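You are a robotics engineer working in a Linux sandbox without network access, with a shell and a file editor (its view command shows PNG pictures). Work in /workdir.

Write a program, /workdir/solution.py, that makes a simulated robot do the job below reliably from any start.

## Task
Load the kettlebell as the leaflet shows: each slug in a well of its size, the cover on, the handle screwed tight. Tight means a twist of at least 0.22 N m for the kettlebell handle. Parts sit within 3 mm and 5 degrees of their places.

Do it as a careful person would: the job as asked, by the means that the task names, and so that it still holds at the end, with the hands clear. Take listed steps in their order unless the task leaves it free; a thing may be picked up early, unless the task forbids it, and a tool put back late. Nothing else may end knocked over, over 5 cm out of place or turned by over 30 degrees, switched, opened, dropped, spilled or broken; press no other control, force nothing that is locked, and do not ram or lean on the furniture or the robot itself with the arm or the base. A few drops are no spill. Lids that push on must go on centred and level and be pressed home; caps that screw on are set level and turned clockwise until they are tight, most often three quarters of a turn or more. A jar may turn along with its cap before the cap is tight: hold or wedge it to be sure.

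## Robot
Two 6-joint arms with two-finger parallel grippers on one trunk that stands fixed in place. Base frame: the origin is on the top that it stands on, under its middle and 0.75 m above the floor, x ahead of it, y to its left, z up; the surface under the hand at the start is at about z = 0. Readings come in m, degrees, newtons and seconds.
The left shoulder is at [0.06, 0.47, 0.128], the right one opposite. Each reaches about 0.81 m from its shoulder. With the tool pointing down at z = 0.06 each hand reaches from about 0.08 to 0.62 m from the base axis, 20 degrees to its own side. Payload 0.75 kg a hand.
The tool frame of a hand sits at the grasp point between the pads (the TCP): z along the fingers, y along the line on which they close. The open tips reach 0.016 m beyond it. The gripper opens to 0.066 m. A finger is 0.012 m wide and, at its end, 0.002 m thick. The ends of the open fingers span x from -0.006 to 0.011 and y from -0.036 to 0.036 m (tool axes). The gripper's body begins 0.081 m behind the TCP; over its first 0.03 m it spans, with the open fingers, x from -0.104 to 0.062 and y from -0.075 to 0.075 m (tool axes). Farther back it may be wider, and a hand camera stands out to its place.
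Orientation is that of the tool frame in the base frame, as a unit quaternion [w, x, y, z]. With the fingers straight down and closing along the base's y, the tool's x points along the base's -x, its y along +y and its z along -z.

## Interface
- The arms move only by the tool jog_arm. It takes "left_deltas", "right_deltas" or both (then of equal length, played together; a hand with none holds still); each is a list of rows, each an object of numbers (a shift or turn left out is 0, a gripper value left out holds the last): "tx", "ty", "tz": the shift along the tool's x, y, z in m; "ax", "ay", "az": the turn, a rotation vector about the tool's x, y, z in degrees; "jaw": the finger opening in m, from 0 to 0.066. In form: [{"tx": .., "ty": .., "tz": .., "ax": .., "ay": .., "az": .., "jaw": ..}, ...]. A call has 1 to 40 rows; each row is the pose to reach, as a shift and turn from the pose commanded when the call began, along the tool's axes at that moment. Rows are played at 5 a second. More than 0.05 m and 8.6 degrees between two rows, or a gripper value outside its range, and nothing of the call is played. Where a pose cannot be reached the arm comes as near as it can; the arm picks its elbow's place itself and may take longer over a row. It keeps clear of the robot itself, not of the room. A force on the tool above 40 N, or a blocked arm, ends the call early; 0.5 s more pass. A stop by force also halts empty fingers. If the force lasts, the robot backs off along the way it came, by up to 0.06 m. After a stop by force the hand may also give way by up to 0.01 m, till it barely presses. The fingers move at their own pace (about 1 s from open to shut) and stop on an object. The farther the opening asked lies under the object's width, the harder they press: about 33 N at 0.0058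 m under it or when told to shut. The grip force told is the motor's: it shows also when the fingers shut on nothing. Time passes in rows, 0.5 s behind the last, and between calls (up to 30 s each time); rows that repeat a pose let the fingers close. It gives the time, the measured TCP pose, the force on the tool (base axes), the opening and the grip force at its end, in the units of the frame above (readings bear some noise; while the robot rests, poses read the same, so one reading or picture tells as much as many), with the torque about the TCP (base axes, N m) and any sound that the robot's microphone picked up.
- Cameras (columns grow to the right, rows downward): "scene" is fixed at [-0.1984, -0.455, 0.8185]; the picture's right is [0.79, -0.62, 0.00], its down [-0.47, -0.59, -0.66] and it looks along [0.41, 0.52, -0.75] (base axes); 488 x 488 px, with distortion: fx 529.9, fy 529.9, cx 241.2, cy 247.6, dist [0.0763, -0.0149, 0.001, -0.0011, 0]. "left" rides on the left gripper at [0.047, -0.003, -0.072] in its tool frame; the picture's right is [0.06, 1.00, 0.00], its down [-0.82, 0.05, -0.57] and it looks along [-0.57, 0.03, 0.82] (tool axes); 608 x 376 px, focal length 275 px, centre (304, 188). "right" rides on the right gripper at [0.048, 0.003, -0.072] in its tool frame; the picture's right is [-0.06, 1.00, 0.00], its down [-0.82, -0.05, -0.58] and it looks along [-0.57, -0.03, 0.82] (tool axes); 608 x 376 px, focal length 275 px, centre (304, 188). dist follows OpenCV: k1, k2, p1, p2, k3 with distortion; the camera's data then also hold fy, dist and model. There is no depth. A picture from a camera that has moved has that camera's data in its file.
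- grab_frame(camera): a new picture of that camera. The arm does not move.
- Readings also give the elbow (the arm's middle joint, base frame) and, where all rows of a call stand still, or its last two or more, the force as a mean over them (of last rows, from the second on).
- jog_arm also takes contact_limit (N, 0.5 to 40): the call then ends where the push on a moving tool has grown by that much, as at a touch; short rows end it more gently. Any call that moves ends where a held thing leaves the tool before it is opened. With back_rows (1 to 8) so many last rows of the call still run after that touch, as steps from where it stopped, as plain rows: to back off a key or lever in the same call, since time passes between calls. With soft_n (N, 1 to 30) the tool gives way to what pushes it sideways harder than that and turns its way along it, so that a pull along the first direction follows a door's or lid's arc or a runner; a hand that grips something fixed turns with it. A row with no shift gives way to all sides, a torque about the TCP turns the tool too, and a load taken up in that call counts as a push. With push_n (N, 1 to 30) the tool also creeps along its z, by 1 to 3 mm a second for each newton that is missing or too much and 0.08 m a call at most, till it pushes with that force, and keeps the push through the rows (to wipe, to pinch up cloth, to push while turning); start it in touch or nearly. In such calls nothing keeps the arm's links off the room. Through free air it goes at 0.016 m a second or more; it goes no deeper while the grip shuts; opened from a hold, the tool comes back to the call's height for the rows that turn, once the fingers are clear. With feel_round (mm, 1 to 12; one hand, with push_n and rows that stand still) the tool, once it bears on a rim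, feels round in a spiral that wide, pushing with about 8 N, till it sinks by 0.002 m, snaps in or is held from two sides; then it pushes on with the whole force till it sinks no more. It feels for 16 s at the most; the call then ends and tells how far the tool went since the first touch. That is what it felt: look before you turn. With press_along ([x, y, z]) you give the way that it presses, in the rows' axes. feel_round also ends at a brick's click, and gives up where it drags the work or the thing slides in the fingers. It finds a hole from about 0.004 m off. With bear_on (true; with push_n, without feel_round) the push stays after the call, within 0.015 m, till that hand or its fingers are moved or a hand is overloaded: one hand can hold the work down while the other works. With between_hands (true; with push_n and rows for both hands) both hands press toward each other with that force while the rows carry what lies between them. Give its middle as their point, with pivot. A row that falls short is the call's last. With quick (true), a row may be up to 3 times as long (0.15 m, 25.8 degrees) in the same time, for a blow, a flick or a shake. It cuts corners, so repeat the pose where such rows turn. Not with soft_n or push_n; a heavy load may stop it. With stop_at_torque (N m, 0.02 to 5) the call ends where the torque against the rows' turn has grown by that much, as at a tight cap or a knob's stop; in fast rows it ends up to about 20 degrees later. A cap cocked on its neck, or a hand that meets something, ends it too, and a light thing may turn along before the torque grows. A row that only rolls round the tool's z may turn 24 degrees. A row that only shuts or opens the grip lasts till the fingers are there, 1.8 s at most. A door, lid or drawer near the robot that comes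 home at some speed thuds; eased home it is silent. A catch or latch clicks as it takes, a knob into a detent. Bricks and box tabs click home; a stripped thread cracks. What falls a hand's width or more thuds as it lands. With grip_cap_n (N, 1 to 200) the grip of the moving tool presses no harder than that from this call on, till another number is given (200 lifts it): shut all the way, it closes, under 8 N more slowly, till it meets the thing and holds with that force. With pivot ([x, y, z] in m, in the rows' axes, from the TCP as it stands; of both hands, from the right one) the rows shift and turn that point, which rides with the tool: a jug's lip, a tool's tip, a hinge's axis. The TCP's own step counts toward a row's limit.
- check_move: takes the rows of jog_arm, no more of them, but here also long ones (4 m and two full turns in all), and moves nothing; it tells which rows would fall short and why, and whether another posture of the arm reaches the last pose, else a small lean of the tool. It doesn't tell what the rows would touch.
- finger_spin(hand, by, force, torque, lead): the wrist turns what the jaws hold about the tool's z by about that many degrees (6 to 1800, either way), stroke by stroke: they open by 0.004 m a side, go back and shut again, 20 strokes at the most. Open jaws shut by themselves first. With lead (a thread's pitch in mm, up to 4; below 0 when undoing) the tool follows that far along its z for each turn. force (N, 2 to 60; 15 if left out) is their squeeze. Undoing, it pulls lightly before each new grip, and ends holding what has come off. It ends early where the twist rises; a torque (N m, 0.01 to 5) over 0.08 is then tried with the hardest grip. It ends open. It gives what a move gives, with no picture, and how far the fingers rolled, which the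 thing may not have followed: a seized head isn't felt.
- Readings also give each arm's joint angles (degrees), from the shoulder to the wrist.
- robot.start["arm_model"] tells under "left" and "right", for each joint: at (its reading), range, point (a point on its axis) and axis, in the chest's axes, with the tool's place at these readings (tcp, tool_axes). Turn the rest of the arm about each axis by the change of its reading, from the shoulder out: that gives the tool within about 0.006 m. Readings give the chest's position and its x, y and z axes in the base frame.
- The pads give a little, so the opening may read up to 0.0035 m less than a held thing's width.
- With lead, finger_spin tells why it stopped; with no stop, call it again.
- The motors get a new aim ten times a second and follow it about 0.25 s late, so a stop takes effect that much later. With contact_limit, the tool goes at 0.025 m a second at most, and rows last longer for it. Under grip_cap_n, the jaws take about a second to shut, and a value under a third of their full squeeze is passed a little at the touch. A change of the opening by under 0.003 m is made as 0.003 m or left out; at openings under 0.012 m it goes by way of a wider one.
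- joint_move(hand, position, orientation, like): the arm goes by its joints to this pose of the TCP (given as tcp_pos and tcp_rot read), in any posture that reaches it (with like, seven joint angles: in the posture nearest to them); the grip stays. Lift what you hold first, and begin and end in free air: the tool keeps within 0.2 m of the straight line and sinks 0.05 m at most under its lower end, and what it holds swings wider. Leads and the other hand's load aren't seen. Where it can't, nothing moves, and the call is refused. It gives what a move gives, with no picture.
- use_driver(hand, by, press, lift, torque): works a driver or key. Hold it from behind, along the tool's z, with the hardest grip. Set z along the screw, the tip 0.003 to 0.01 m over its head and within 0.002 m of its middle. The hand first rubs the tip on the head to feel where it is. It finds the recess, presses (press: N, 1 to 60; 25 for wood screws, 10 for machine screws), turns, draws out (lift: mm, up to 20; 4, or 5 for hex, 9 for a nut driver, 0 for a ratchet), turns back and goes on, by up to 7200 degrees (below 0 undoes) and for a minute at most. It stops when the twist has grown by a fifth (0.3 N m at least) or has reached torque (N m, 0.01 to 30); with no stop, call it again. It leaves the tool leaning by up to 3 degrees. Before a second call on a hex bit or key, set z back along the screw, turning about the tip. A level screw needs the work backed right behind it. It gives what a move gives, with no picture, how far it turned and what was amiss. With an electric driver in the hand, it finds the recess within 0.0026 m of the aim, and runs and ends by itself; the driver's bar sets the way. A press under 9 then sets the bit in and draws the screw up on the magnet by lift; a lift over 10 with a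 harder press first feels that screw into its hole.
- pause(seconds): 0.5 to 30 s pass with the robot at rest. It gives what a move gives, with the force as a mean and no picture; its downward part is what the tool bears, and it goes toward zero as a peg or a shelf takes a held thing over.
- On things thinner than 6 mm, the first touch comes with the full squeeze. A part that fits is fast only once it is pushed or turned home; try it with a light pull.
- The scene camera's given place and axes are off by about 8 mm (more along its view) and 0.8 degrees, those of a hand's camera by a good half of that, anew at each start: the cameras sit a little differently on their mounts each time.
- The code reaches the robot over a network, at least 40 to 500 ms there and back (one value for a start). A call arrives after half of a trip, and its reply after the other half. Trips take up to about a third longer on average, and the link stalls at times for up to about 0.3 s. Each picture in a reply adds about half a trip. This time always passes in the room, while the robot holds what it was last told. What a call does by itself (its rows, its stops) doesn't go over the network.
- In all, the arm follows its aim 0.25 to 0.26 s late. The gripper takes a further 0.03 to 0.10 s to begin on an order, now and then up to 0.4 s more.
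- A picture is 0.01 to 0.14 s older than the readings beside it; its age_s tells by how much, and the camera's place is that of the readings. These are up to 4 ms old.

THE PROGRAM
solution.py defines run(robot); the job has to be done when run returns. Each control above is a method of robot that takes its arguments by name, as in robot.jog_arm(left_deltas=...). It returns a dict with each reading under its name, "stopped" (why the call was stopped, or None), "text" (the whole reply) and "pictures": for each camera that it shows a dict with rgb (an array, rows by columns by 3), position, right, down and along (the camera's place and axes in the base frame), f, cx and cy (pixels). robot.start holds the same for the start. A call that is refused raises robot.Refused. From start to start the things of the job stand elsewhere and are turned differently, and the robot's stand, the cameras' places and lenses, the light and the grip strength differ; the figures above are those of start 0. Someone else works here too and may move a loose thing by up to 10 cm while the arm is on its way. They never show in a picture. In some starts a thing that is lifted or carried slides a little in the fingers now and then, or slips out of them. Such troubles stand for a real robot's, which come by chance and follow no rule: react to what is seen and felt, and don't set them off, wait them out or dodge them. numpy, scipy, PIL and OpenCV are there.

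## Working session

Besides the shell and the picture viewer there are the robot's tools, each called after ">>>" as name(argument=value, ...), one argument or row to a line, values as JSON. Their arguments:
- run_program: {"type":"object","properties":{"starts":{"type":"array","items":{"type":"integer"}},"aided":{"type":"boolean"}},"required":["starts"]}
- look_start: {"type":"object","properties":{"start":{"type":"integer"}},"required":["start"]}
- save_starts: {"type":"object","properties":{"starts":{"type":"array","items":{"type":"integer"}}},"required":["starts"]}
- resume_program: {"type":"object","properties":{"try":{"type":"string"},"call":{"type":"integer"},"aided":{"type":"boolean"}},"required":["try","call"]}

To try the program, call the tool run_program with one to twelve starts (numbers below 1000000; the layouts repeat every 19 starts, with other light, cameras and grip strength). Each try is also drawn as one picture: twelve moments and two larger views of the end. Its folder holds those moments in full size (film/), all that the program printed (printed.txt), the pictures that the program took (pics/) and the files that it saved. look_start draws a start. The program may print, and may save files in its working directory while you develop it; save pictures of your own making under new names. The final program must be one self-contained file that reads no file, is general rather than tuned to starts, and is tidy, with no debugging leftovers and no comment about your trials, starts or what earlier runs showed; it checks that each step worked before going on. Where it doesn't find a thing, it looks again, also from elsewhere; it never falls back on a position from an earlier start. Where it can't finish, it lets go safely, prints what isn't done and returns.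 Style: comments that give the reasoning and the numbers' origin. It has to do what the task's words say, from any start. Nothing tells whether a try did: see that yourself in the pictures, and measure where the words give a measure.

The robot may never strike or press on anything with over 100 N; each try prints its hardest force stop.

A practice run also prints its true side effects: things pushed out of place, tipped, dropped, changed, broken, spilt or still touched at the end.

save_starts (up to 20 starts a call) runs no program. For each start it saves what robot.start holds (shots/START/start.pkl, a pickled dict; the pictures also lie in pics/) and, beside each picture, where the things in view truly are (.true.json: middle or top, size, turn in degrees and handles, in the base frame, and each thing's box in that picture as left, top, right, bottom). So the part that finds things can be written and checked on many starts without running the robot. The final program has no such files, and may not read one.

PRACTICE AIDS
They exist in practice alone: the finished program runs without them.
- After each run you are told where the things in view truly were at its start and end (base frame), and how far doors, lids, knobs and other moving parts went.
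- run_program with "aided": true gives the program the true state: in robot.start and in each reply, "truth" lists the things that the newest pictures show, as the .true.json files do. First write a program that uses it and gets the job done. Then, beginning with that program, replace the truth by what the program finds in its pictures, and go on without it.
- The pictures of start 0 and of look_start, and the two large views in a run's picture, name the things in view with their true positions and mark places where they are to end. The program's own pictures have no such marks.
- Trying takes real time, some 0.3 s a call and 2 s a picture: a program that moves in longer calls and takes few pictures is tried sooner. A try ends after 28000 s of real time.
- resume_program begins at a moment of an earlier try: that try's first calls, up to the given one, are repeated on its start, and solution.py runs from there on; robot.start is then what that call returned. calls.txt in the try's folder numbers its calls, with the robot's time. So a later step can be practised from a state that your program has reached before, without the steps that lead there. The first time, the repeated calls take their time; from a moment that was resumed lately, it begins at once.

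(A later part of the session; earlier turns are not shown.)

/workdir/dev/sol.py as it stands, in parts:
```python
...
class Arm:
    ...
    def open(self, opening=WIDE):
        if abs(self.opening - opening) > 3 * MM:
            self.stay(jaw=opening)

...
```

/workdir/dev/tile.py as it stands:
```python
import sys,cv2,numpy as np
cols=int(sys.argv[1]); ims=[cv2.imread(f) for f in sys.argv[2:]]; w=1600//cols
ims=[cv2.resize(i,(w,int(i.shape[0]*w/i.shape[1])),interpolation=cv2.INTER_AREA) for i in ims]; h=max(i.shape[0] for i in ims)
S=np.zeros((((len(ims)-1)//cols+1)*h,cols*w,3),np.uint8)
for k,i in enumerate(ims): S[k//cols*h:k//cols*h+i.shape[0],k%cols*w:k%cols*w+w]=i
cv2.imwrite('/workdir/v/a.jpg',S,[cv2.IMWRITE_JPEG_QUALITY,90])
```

```bash
cd /workdir; ls shots v; cat runs/012_start34/log.txt | cut -c1-220 | tail -130
```

```text
shots:
0
1
10
11
12
13
14
15
16
17
18
2
3
4
5
6
7
8
9

v:
a.jpg
a.png
b.png
c.png
180 seated [-1.66 -0.22 -0.000 0.044 -0.43 2.17]
180    truth [[body [192.0 -14.0 75.0] -95.0 0] [brass [201.0 -51.0 70.0] 104.0 180] [brass [207.0 21.0 70.0] 140.0 0]]
180 plan cover [0.18 -0.24 0.012] 0.24 right lean 0.000 [0.066 0 1.83] [61.6 -9.67 134.0 0.48 55.5 -148.6]
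183 refit cover 0.88 68 [183.5 -241.7 12.5] 0.83
183    creep [0.42 5.05 -65.2] 1.53 [2.60 4.30 1.20]
184    creep [0.86 0.19 -14.5] 0.73 [-0.30 0.50 2.40]
185    creep [-0.18 -0.58 -4.00] 0.37 [0.20 -0.20 2.30]
186    creep [0.048 -0.65 -0.96] 0.33 [1.20 0.20 1.80]
187 shut 38.5 32.9 [0.043 0.31 -0.002 0.42 -0.61 -0.55]
188 lifted 38.5 [0.000 0.40 -5.50] None
189 refit cover 0.67 49 [184.3 -242.2 62.1] 0.21
189   grip change [1.62 -0.26 -1.63] [-0.23 1.17 -0.002]
191 look left az 60.0 el 20.0 0.20 0.35 [48.0 35.3 76.8 40.5 108.1 -45.1]
193 look left az 120.0 el 20.0 0.20 0.35 [57.7 9.06 138.3 112.6 65.1 -45.0]
195 body 0.52 240 0.095 [-0.034 -0.57] [[-0.32 0.17 0.009 -0.47 -0.98 0.095] [0.15 0.18 -0.10 -0.42 -0.61 -0.56]]
195 refit cover 0.57 83 [194.8 -6.55 119.1] 0.92
195   grip change [-0.12 -2.36 0.78] [-0.46 -0.029 0.007]
195    truth [[body [192.0 -14.0 75.0] -95.0 0] [cover [190.0 -10.0 141.0] 178.0 1]]
195    creep [1.60 -4.21 -7.64] 0.92 [1.60 9.50 0.30]
196    creep [-0.61 0.13 -1.97] 0.42 [1.50 9.60 -0.40]
197    creep [-0.82 0.96 -0.13] 0.18 [2.30 9.20 -0.30]
198    creep [-0.52 0.97 -0.86] 0.22 [-0.20 -2.50 -4.20]
199    creep [0.065 0.46 -1.34] 0.29 [0.10 -3.10 -2.80]
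200 in [-1.21 -0.016 -5.47] [0.20 2.60 0.70]
201 down [-0.43 -0.16 11.7] [1.20 0.50 1.00]
202 down [-0.057 0.44 1.58] [-0.10 2.30 5.90]
203 down [-0.32 0.96 0.67] [0.60 0.80 6.90]
203 home [-0.32 0.96 0.67] [0.60 0.80 6.90]
207 body 0.49 74 -0.000 [-0.16 0.17] [[0.034 0.14 -0.004 0.88 -0.25 0.44]]
207 seated [-1.01 -0.51 0.000 -0.26 -0.032 0.48]
207    truth [[body [192.0 -14.0 75.0] -95.0 0] [cover [192.0 -14.0 103.0] 177.0 0]]
208 plan handle [0.30 -0.18 0.012] 0.64 right lean 12.0 [0.053 0 0.52] [46.5 0.57 110.8 9.04 59.6 -44.7]
210 refit handle 0.88 32 [297.4 -181.8 13.1] 1.05
211    creep [2.71 10.6 -63.5] 0.32 [4.40 3.80 1.20]
212    creep [-0.45 4.42 -16.2] 0.40 [1.20 -0.10 2.80]
213    creep [-0.15 0.76 -4.22] 0.20 [0.30 0.20 2.50]
214    creep [0.29 0.99 0.21] 0.055 [0.40 0.40 2.40]
215 shut 21.9 32.8 [0.074 0.047 -0.49 0.75 0.77 1.31]
216 lifted 21.8 [1.00 0.40 -7.20] None
217 refit handle 0.61 18 [293.5 -187.4 58.6] 1.52
217   grip change [2.76 1.20 -2.25] [-0.13 -0.65 0.031]
219 look left az 75.0 el 20.0 0.20 0.35 [47.3 21.3 91.2 48.1 98.6 -35.7]
221 look left az 15.0 el 20.0 0.20 -0.30 [45.3 36.7 56.6 51.4 103.3 -139.4]
223 body 0.59 158 -0.000 [0.67 -0.46] [[0.088 -0.083 -0.042 -0.17 -0.23 0.078] [0.19 0.16 -0.15 -1.34 -0.19 2.04]]
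223 refit handle 0.42 143 [196.4 0.12 155.8] 3.08
223   grip change [-7.93 -4.27 3.70] [2.86 0.53 -0.58]
223    truth [[body [192.0 -14.0 75.0] -95.0 0] [handle [189.0 -4.00 216.0] -65.0 2]]
223    creep [5.83 -8.95 -14.8] 3.08 [0.50 2.80 -0.60]
224    creep [0.21 -1.61 6.92] 1.02 [3.70 10.8 1.10]
225    creep [1.68 0.10 9.25] 0.60 [2.50 10.1 1.10]
226    creep [1.57 0.076 9.27] 0.50 [2.20 10.8 2.30]
227    creep [1.58 0.083 9.30] 0.42 [-3.00 1.60 -1.90]
228    creep [1.48 0.087 9.21] 0.37 [-1.50 3.80 0.90]
230 in [-1.01 1.39 -6.06] [-3.40 3.10 5.30]
231 home [0.70 4.58 6.47] [-0.70 1.70 -1.40]
235 body 0.60 149 0.42 [-0.82 -0.44] [[-0.081 -0.018 -0.14 -0.26 -0.68 1.45]]
235 seated [-0.61 -0.28 -0.10 0.18 -0.31 -0.10]
235    truth [[body [192.0 -14.0 75.0] -95.0 0] [handle [192.0 -14.0 194.0] -110.0 0]]
237 fork right 2.00
238 body 0.84 56 0.71 [0.54 -1.82] [[0.027 -0.23 0.14 0.15 1.03 0.13]]
238    truth [[body [192.0 -14.0 75.0] -95.0 0] [handle [192.0 -14.0 194.0] -110.0 0]]
239    creep [-0.076 0.90 -48.7] 0.59 [-2.30 -9.80 -6.30]
240    creep [0.15 -1.10 -6.71] 0.66 [2.60 10.7 4.70]
241    creep [0.45 -0.65 -1.17] 0.51 [2.90 9.80 4.00]
242 stroke 0 2.07 165.9 tz -0.064 [1.10 2.50 -0.30] [1.13 1.22 1.10] 66.0
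245 body 0.74 58 -0.53 [-0.014 0.74] [[-0.031 0.045 0.15 1.09 -0.56 0.56]]
245    truth [[body [192.0 -14.0 75.0] -95.0 0] [handle [192.0 -14.0 193.0] 137.0 0]]
246    creep [-0.27 6.14 -52.3] 0.34 [-0.30 -2.40 0.20]
247    creep [-0.72 -0.76 -7.61] 0.44 [3.00 9.70 4.20]
248    creep [-0.30 0.27 -2.17] 0.34 [3.50 9.30 4.00]
250 stroke 1 -63.6 231.9 tz -0.10 [2.20 7.80 2.90] [-0.71 0.98 0.96] 66.0
253 body 0.84 61 1.29 [-0.027 -0.047] [[-0.083 0.053 0.11 1.07 -0.54 0.34]]
253    truth [[body [192.0 -14.0 75.0] -95.0 0] [handle [192.0 -14.0 192.0] -42.0 0]]
254    creep [1.95 3.12 -49.3] 0.91 [0.30 -0.50 0.20]
255    creep [1.56 -1.62 -6.55] 1.24 [1.90 9.50 5.20]
256    creep [0.29 0.42 -1.88] 0.38 [1.70 9.60 3.10]
258 stroke 2 -64.7 232.7 tz -0.038 [-0.60 -1.90 -4.30] [0.62 -0.89 0.45] 66.0
261 body 0.90 58 1.95 [-0.23 0.034] [[-0.12 0.079 0.095 1.00 -0.85 0.28]]
261    truth [[body [192.0 -14.0 75.0] -95.0 0] [handle [192.0 -14.0 192.0] 139.0 0]]
262    creep [-0.33 4.73 -50.4] 0.82 [0.20 -0.80 1.30]
263    creep [-0.82 -0.75 -9.17] 0.45 [3.00 10.0 3.80]
264    creep [0.12 -0.55 -1.21] 0.44 [2.80 10.7 4.70]
265 stroke 3 -66.3 234.3 tz -0.081 [2.80 9.80 3.10] [-1.46 0.52 0.43] 66.0
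268 body 0.87 60 2.89 [0.067 -0.14] [[-0.072 0.17 0.071 0.63 -0.63 0.43]]
268    truth [[body [192.0 -14.0 75.0] -95.0 0] [handle [192.0 -14.0 191.0] -40.0 0]]
269    creep [2.24 4.24 -54.2] 0.78 [-1.50 -1.50 0.40]
270    creep [0.57 0.71 -10.3] 0.82 [1.70 10.3 2.70]
271    creep [-0.18 -0.23 -0.94] 0.42 [2.70 10.6 4.20]
272 stroke 4 -66.6 234.3 tz -0.062 [0.70 3.90 1.10] [0.90 -0.30 0.42] 66.0
275 body 0.86 58 1.34 [-0.030 0.077] [[-0.12 0.14 0.092 0.74 -0.89 0.20]]
275    truth [[body [192.0 -14.0 75.0] -95.0 0] [handle [192.0 -14.0 190.0] 139.0 0]]
276    creep [-0.79 4.32 -47.5] 0.40 [-1.70 -4.90 -2.60]
277    creep [-0.54 -0.15 -9.35] 0.24 [2.40 10.1 3.80]
278    creep [-1.05 0.085 -2.11] 0.33 [3.30 9.50 3.40]
280 stroke 5 -65.9 234.1 tz -0.066 [2.20 8.30 2.40] [-2.24 0.59 0.14] 66.0
283 body 0.86 64 3.10 [0.11 0.078] [[-0.12 0.17 0.073 0.59 -0.41 0.27]]
283    truth [[body [192.0 -14.0 75.0] -95.0 0] [handle [192.0 -14.0 189.0] -40.0 0]]
284    creep [4.12 6.05 -51.7] 0.85 [-1.30 -6.40 -3.20]
285    creep [1.36 -1.08 -7.59] 1.10 [2.80 10.7 3.80]
286    creep [0.17 -0.54 -1.83] 0.59 [1.30 10.4 4.20]
288 stroke 6 -66.6 235.0 tz -0.026 [0.000 0.70 -1.90] [-0.39 -1.07 0.78] 66.0
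291 body 0.86 58 2.93 [-0.16 0.050] [[-0.10 0.096 0.059 1.01 -0.75 -0.18]]
291    truth [[body [192.0 -14.0 75.0] -95.0 0] [handle [192.0 -14.0 189.0] 140.0 0]]
292    creep [0.21 5.13 -50.9] 0.54 [-0.10 -2.20 -0.90]
293    creep [-0.82 -1.65 -6.12] 0.53 [2.30 10.5 4.20]
294    creep [-0.35 0.86 -1.57] 0.062 [2.80 9.30 3.90]
296 stroke 7 -66.8 235.0 tz -0.059 [2.10 4.10 1.60] [-1.36 -0.54 -0.080] 66.0
299 body 0.83 59 3.60 [0.086 0.037] [[-0.092 0.13 0.069 0.81 -0.69 -0.16]]
299    truth [[body [192.0 -14.0 75.0] -95.0 0] [handle [192.0 -14.0 188.0] -39.0 0]]
300    creep [2.04 5.44 -50.5] 0.48 [-2.00 -8.30 -4.60]
301    creep [0.15 -1.65 -8.25] 0.55 [2.10 9.90 3.80]
302    creep [-0.25 -0.48 -1.54] 0.58 [2.60 9.90 3.00]
304    >> stopped in row 17 (right hand): the torque grew by the amount asked; the commanded pose is now the measured one
304 stroke 8 -67.2 138.5 tz 0.000 [-0.90 -2.40 -1.10] [1.84 -1.90 1.31] 65.9
305    truth [[body [192.0 -14.0 75.0] -95.0 0] [handle [192.0 -14.0 188.0] -128.0 0]]
305 j6 71.3 tz 0.000 [-0.90 -2.40 -1.10]
307    truth [[body [192.0 -14.0 75.0] -95.0 0] [handle [192.0 -14.0 188.0] -128.0 0]]
307 j6 77.1 tz -0.035 [1.20 3.80 2.30]
309    truth [[body [192.0 -14.0 75.0] -96.0 0] [handle [192.0 -14.0 188.0] -129.0 0]]
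309 j6 78.2 tz -1.24 [1.20 -3.70 0.30]
311    truth [[body [191.0 -13.0 75.0] -102.0 0] [handle [191.0 -13.0 188.0] -137.0 0]]
311 j6 86.3 tz -0.75 [-1.40 -6.90 -7.20]
313    truth [[body [190.0 -13.0 75.0] -106.0 0] [handle [190.0 -13.0 188.0] -141.0 0]]
313 j6 90.7 tz -1.12 [1.10 0.60 0.40]
315    truth [[body [190.0 -13.0 75.0] -111.0 0] [handle [190.0 -13.0 188.0] -147.0 0]]
315 j6 96.1 tz -1.30 [2.00 3.70 9.20]
317    truth [[body [190.0 -12.0 75.0] -118.0 0] [handle [190.0 -12.0 188.0] -154.0 0]]
317 j6 103.5 tz -0.98 [-0.80 -1.60 -1.90]
319    truth [[body [189.0 -12.0 75.0] -124.0 0] [handle [189.0 -12.0 188.0] -160.0 0]]
319 j6 109.4 tz -0.69 [1.30 -0.80 2.00]
```

```bash
cd /workdir && ls shots/4/pics; python3 - <<'E'
import json,glob
for n in range(19):
    T={}
    for f in glob.glob(f'shots/{n}/pics/*.true.json'):
        d=json.load(open(f)); d=d if isinstance(d,list) else d.get('things',d)
        for t in d: T[t['name'],tuple(t['centre'])]=t
    print(n,' | '.join(f"{t['name'].replace('kettlebell ','')[:5]} {t['centre'][0]*1e3:.0f},{t['centre'][1]*1e3:.0f},{t['centre'][2]*1e3:.0f}"+(f" t{t.get('tilt')}" if t.get('tilt') else '') for t in sorted(T.values(),key=lambda t:t['name'])))
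E
cd dev; python3 tile.py 3 ../shots/{4,5,11,12,14,7}/pics/*scene.png
```

```text
000_left.json
000_left.png
000_left.true.json
000_right.json
000_right.png
000_right.true.json
000_scene.json
000_scene.png
000_scene.true.json
0 board 239,17,11 | body 200,21,75 | cover 104,-212,31 t8 | handl 290,-195,29 t96 | leafl 508,-44,133 | red g 435,450,32 | thick 255,274,46 | thick 217,127,46 | thick 370,181,46 | thin  206,196,46 | thin  341,-46,46
1 board 263,-4,11 | body 223,0,75 | cover 183,-249,35 | handl 341,-183,29 t96 | leafl 521,-31,133 | red g 467,441,32 | thick 326,295,14 t90 | thick 258,185,46 | thick 374,49,46 | thin  252,273,34 | thin  324,33,46
2 board 373,20,11 | body 333,20,75 | cover 261,-196,33 t10 | handl 441,-146,74 | leafl 624,16,133 | red g 536,478,32 | thick 267,240,46 | thick 422,206,46 | thick 411,143,46 | thin  278,197,46 | thin  491,183,46
3 board 297,-29,11 | body 322,-10,75 | cover 149,-162,34 t10 | handl 350,-266,30 t94 | leafl 569,-41,133 | red g 483,424,32 | thick 362,221,46 | thick 347,152,46 | thick 439,175,46 | thin  227,118,46 | thin  429,97,46
4 board 225,28,11 | body 259,44,75 | cover 123,-149,35 | handl 300,-135,74 | leafl 508,-13,133 | red g 342,480,32 | thick 52,264,14 t90 | thick 224,228,46 | thick 245,-84,46 | thin  125,77,46 | thin  396,-158,11 t90
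5 board 335,-12,11 | body 295,-7,75 | cover 217,-199,35 | handl 384,-184,74 | leafl 628,-32,133 | red g 547,429,32 | thick 227,277,34 | thick 450,38,46 | thick 493,-71,14 t90 | thin  278,252,46 | thin  372,80,46
6 board 225,-35,11 | body 185,-34,75 | cover 120,-241,35 | handl 325,-246,29 t82 | leafl 484,-41,133 | red g 394,425,32 | thick 231,209,46 | thick 216,146,46 | thick 298,33,46 | thin  157,246,34 | thin  323,99,46
7 board 280,-45,11 | body 324,-36,75 | cover 140,-230,34 t10 | handl 334,-248,29 t96 | leafl 534,-40,133 | red g 429,422,32 | thick 308,259,14 t90 | thick 411,139,46 | thick 401,84,46 | thin  105,191,11 t90 | thin  238,122,46
8 board 250,-66,11 | body 211,-63,75 | cover 145,-221,35 | handl 325,-256,28 t96 | leafl 513,-85,133 | red g 451,380,32 | thick 204,188,46 | thick 393,112,46 | thick 350,-34,46 | thin  105,181,11 t90 | thin  351,-91,46
9 board 213,-13,11 | body 242,16,75 | cover 117,-235,33 t10 | handl 297,-171,74 | leafl 477,34,133 | red g 335,462,32 | thick 86,135,46 | thick 304,198,46 | thick 251,210,46 | thin  142,199,46 | thin  216,136,46
10 board 226,-4,11 | body 186,0,75 | cover 64,-148,33 t9 | handl 306,-179,29 t96 | leafl 484,-28,133 | red g 431,421,32 | thick 335,290,14 t90 | thick 354,192,46 | thick 332,-34,46 | thin  96,179,34 | thin  236,152,46
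11 board 332,0,11 | body 292,1,75 | cover 231,-234,33 t9 | handl 451,60,31 t93 | leafl 592,-4,133 | red g 481,478,32 | thick 265,-116,46 | thick 409,-88,46 | thick 313,111,46 | thin  158,207,11 t90 | thin  391,-16,46
12 board 278,-121,11 | body 318,-119,75 | cover 243,-356,35 | handl 382,-337,25 t102 | leafl 550,-125,133 | red g 434,359,32 | thick 88,84,14 t90 | thick 255,88,46 | thick 331,77,46 | thin  152,32,46 | thin  388,38,46
13 board 250,5,11 | body 210,9,75 | cover 134,-233,32 t9 | handl 304,-166,74 | leafl 505,-23,133 | red g 453,450,32 | thick 66,-77,14 t90 | thick 383,219,46 | thick 314,118,46 | thin  170,311,11 t90 | thin  337,26,46
14 board 228,-22,11 | body 188,-19,75 | cover 207,-257,35 | handl 329,-79,24 t90 | leafl 493,-45,133 | red g 424,427,32 | thick 113,140,46 | thick 361,104,46 | thick 337,-194,46 | thin  107,241,34 | thin  408,156,30 t48
15 board 231,-15,11 | body 191,-13,75 | cover 177,-244,35 | handl 292,-183,74 | leafl 494,-29,133 | red g 411,440,32 | thick 131,150,46 | thick 290,190,46 | thick 267,138,46 | thin  272,285,11 t90 | thin  395,65,31 t46
16 board 243,50,11 | body 297,56,75 | cover 176,-185,35 | handl 294,-121,74 | leafl 514,39,133 | thick 176,221,46 | thick 313,242,46 | thick 249,-84,46 | thin  140,-41,46 | thin  375,238,46
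17 board 286,-18,11 | body 246,-15,75 | cover 151,-182,35 | handl 345,-187,74 | leafl 557,-3,133 | red g 500,458,32 | thick 170,180,46 | thick 324,156,46 | thick 374,-35,46 | thin  256,235,46 | thin  407,-89,46
18 board 250,-46,11 | body 211,-51,75 | cover 175,-233,35 | handl 359,-182,28 t96 | leafl 508,-15,133 | red g 352,433,32 | thick 163,45,46 | thick 306,7,46 | thick 220,63,46 | thin  110,85,46 | thin  205,105,46
```

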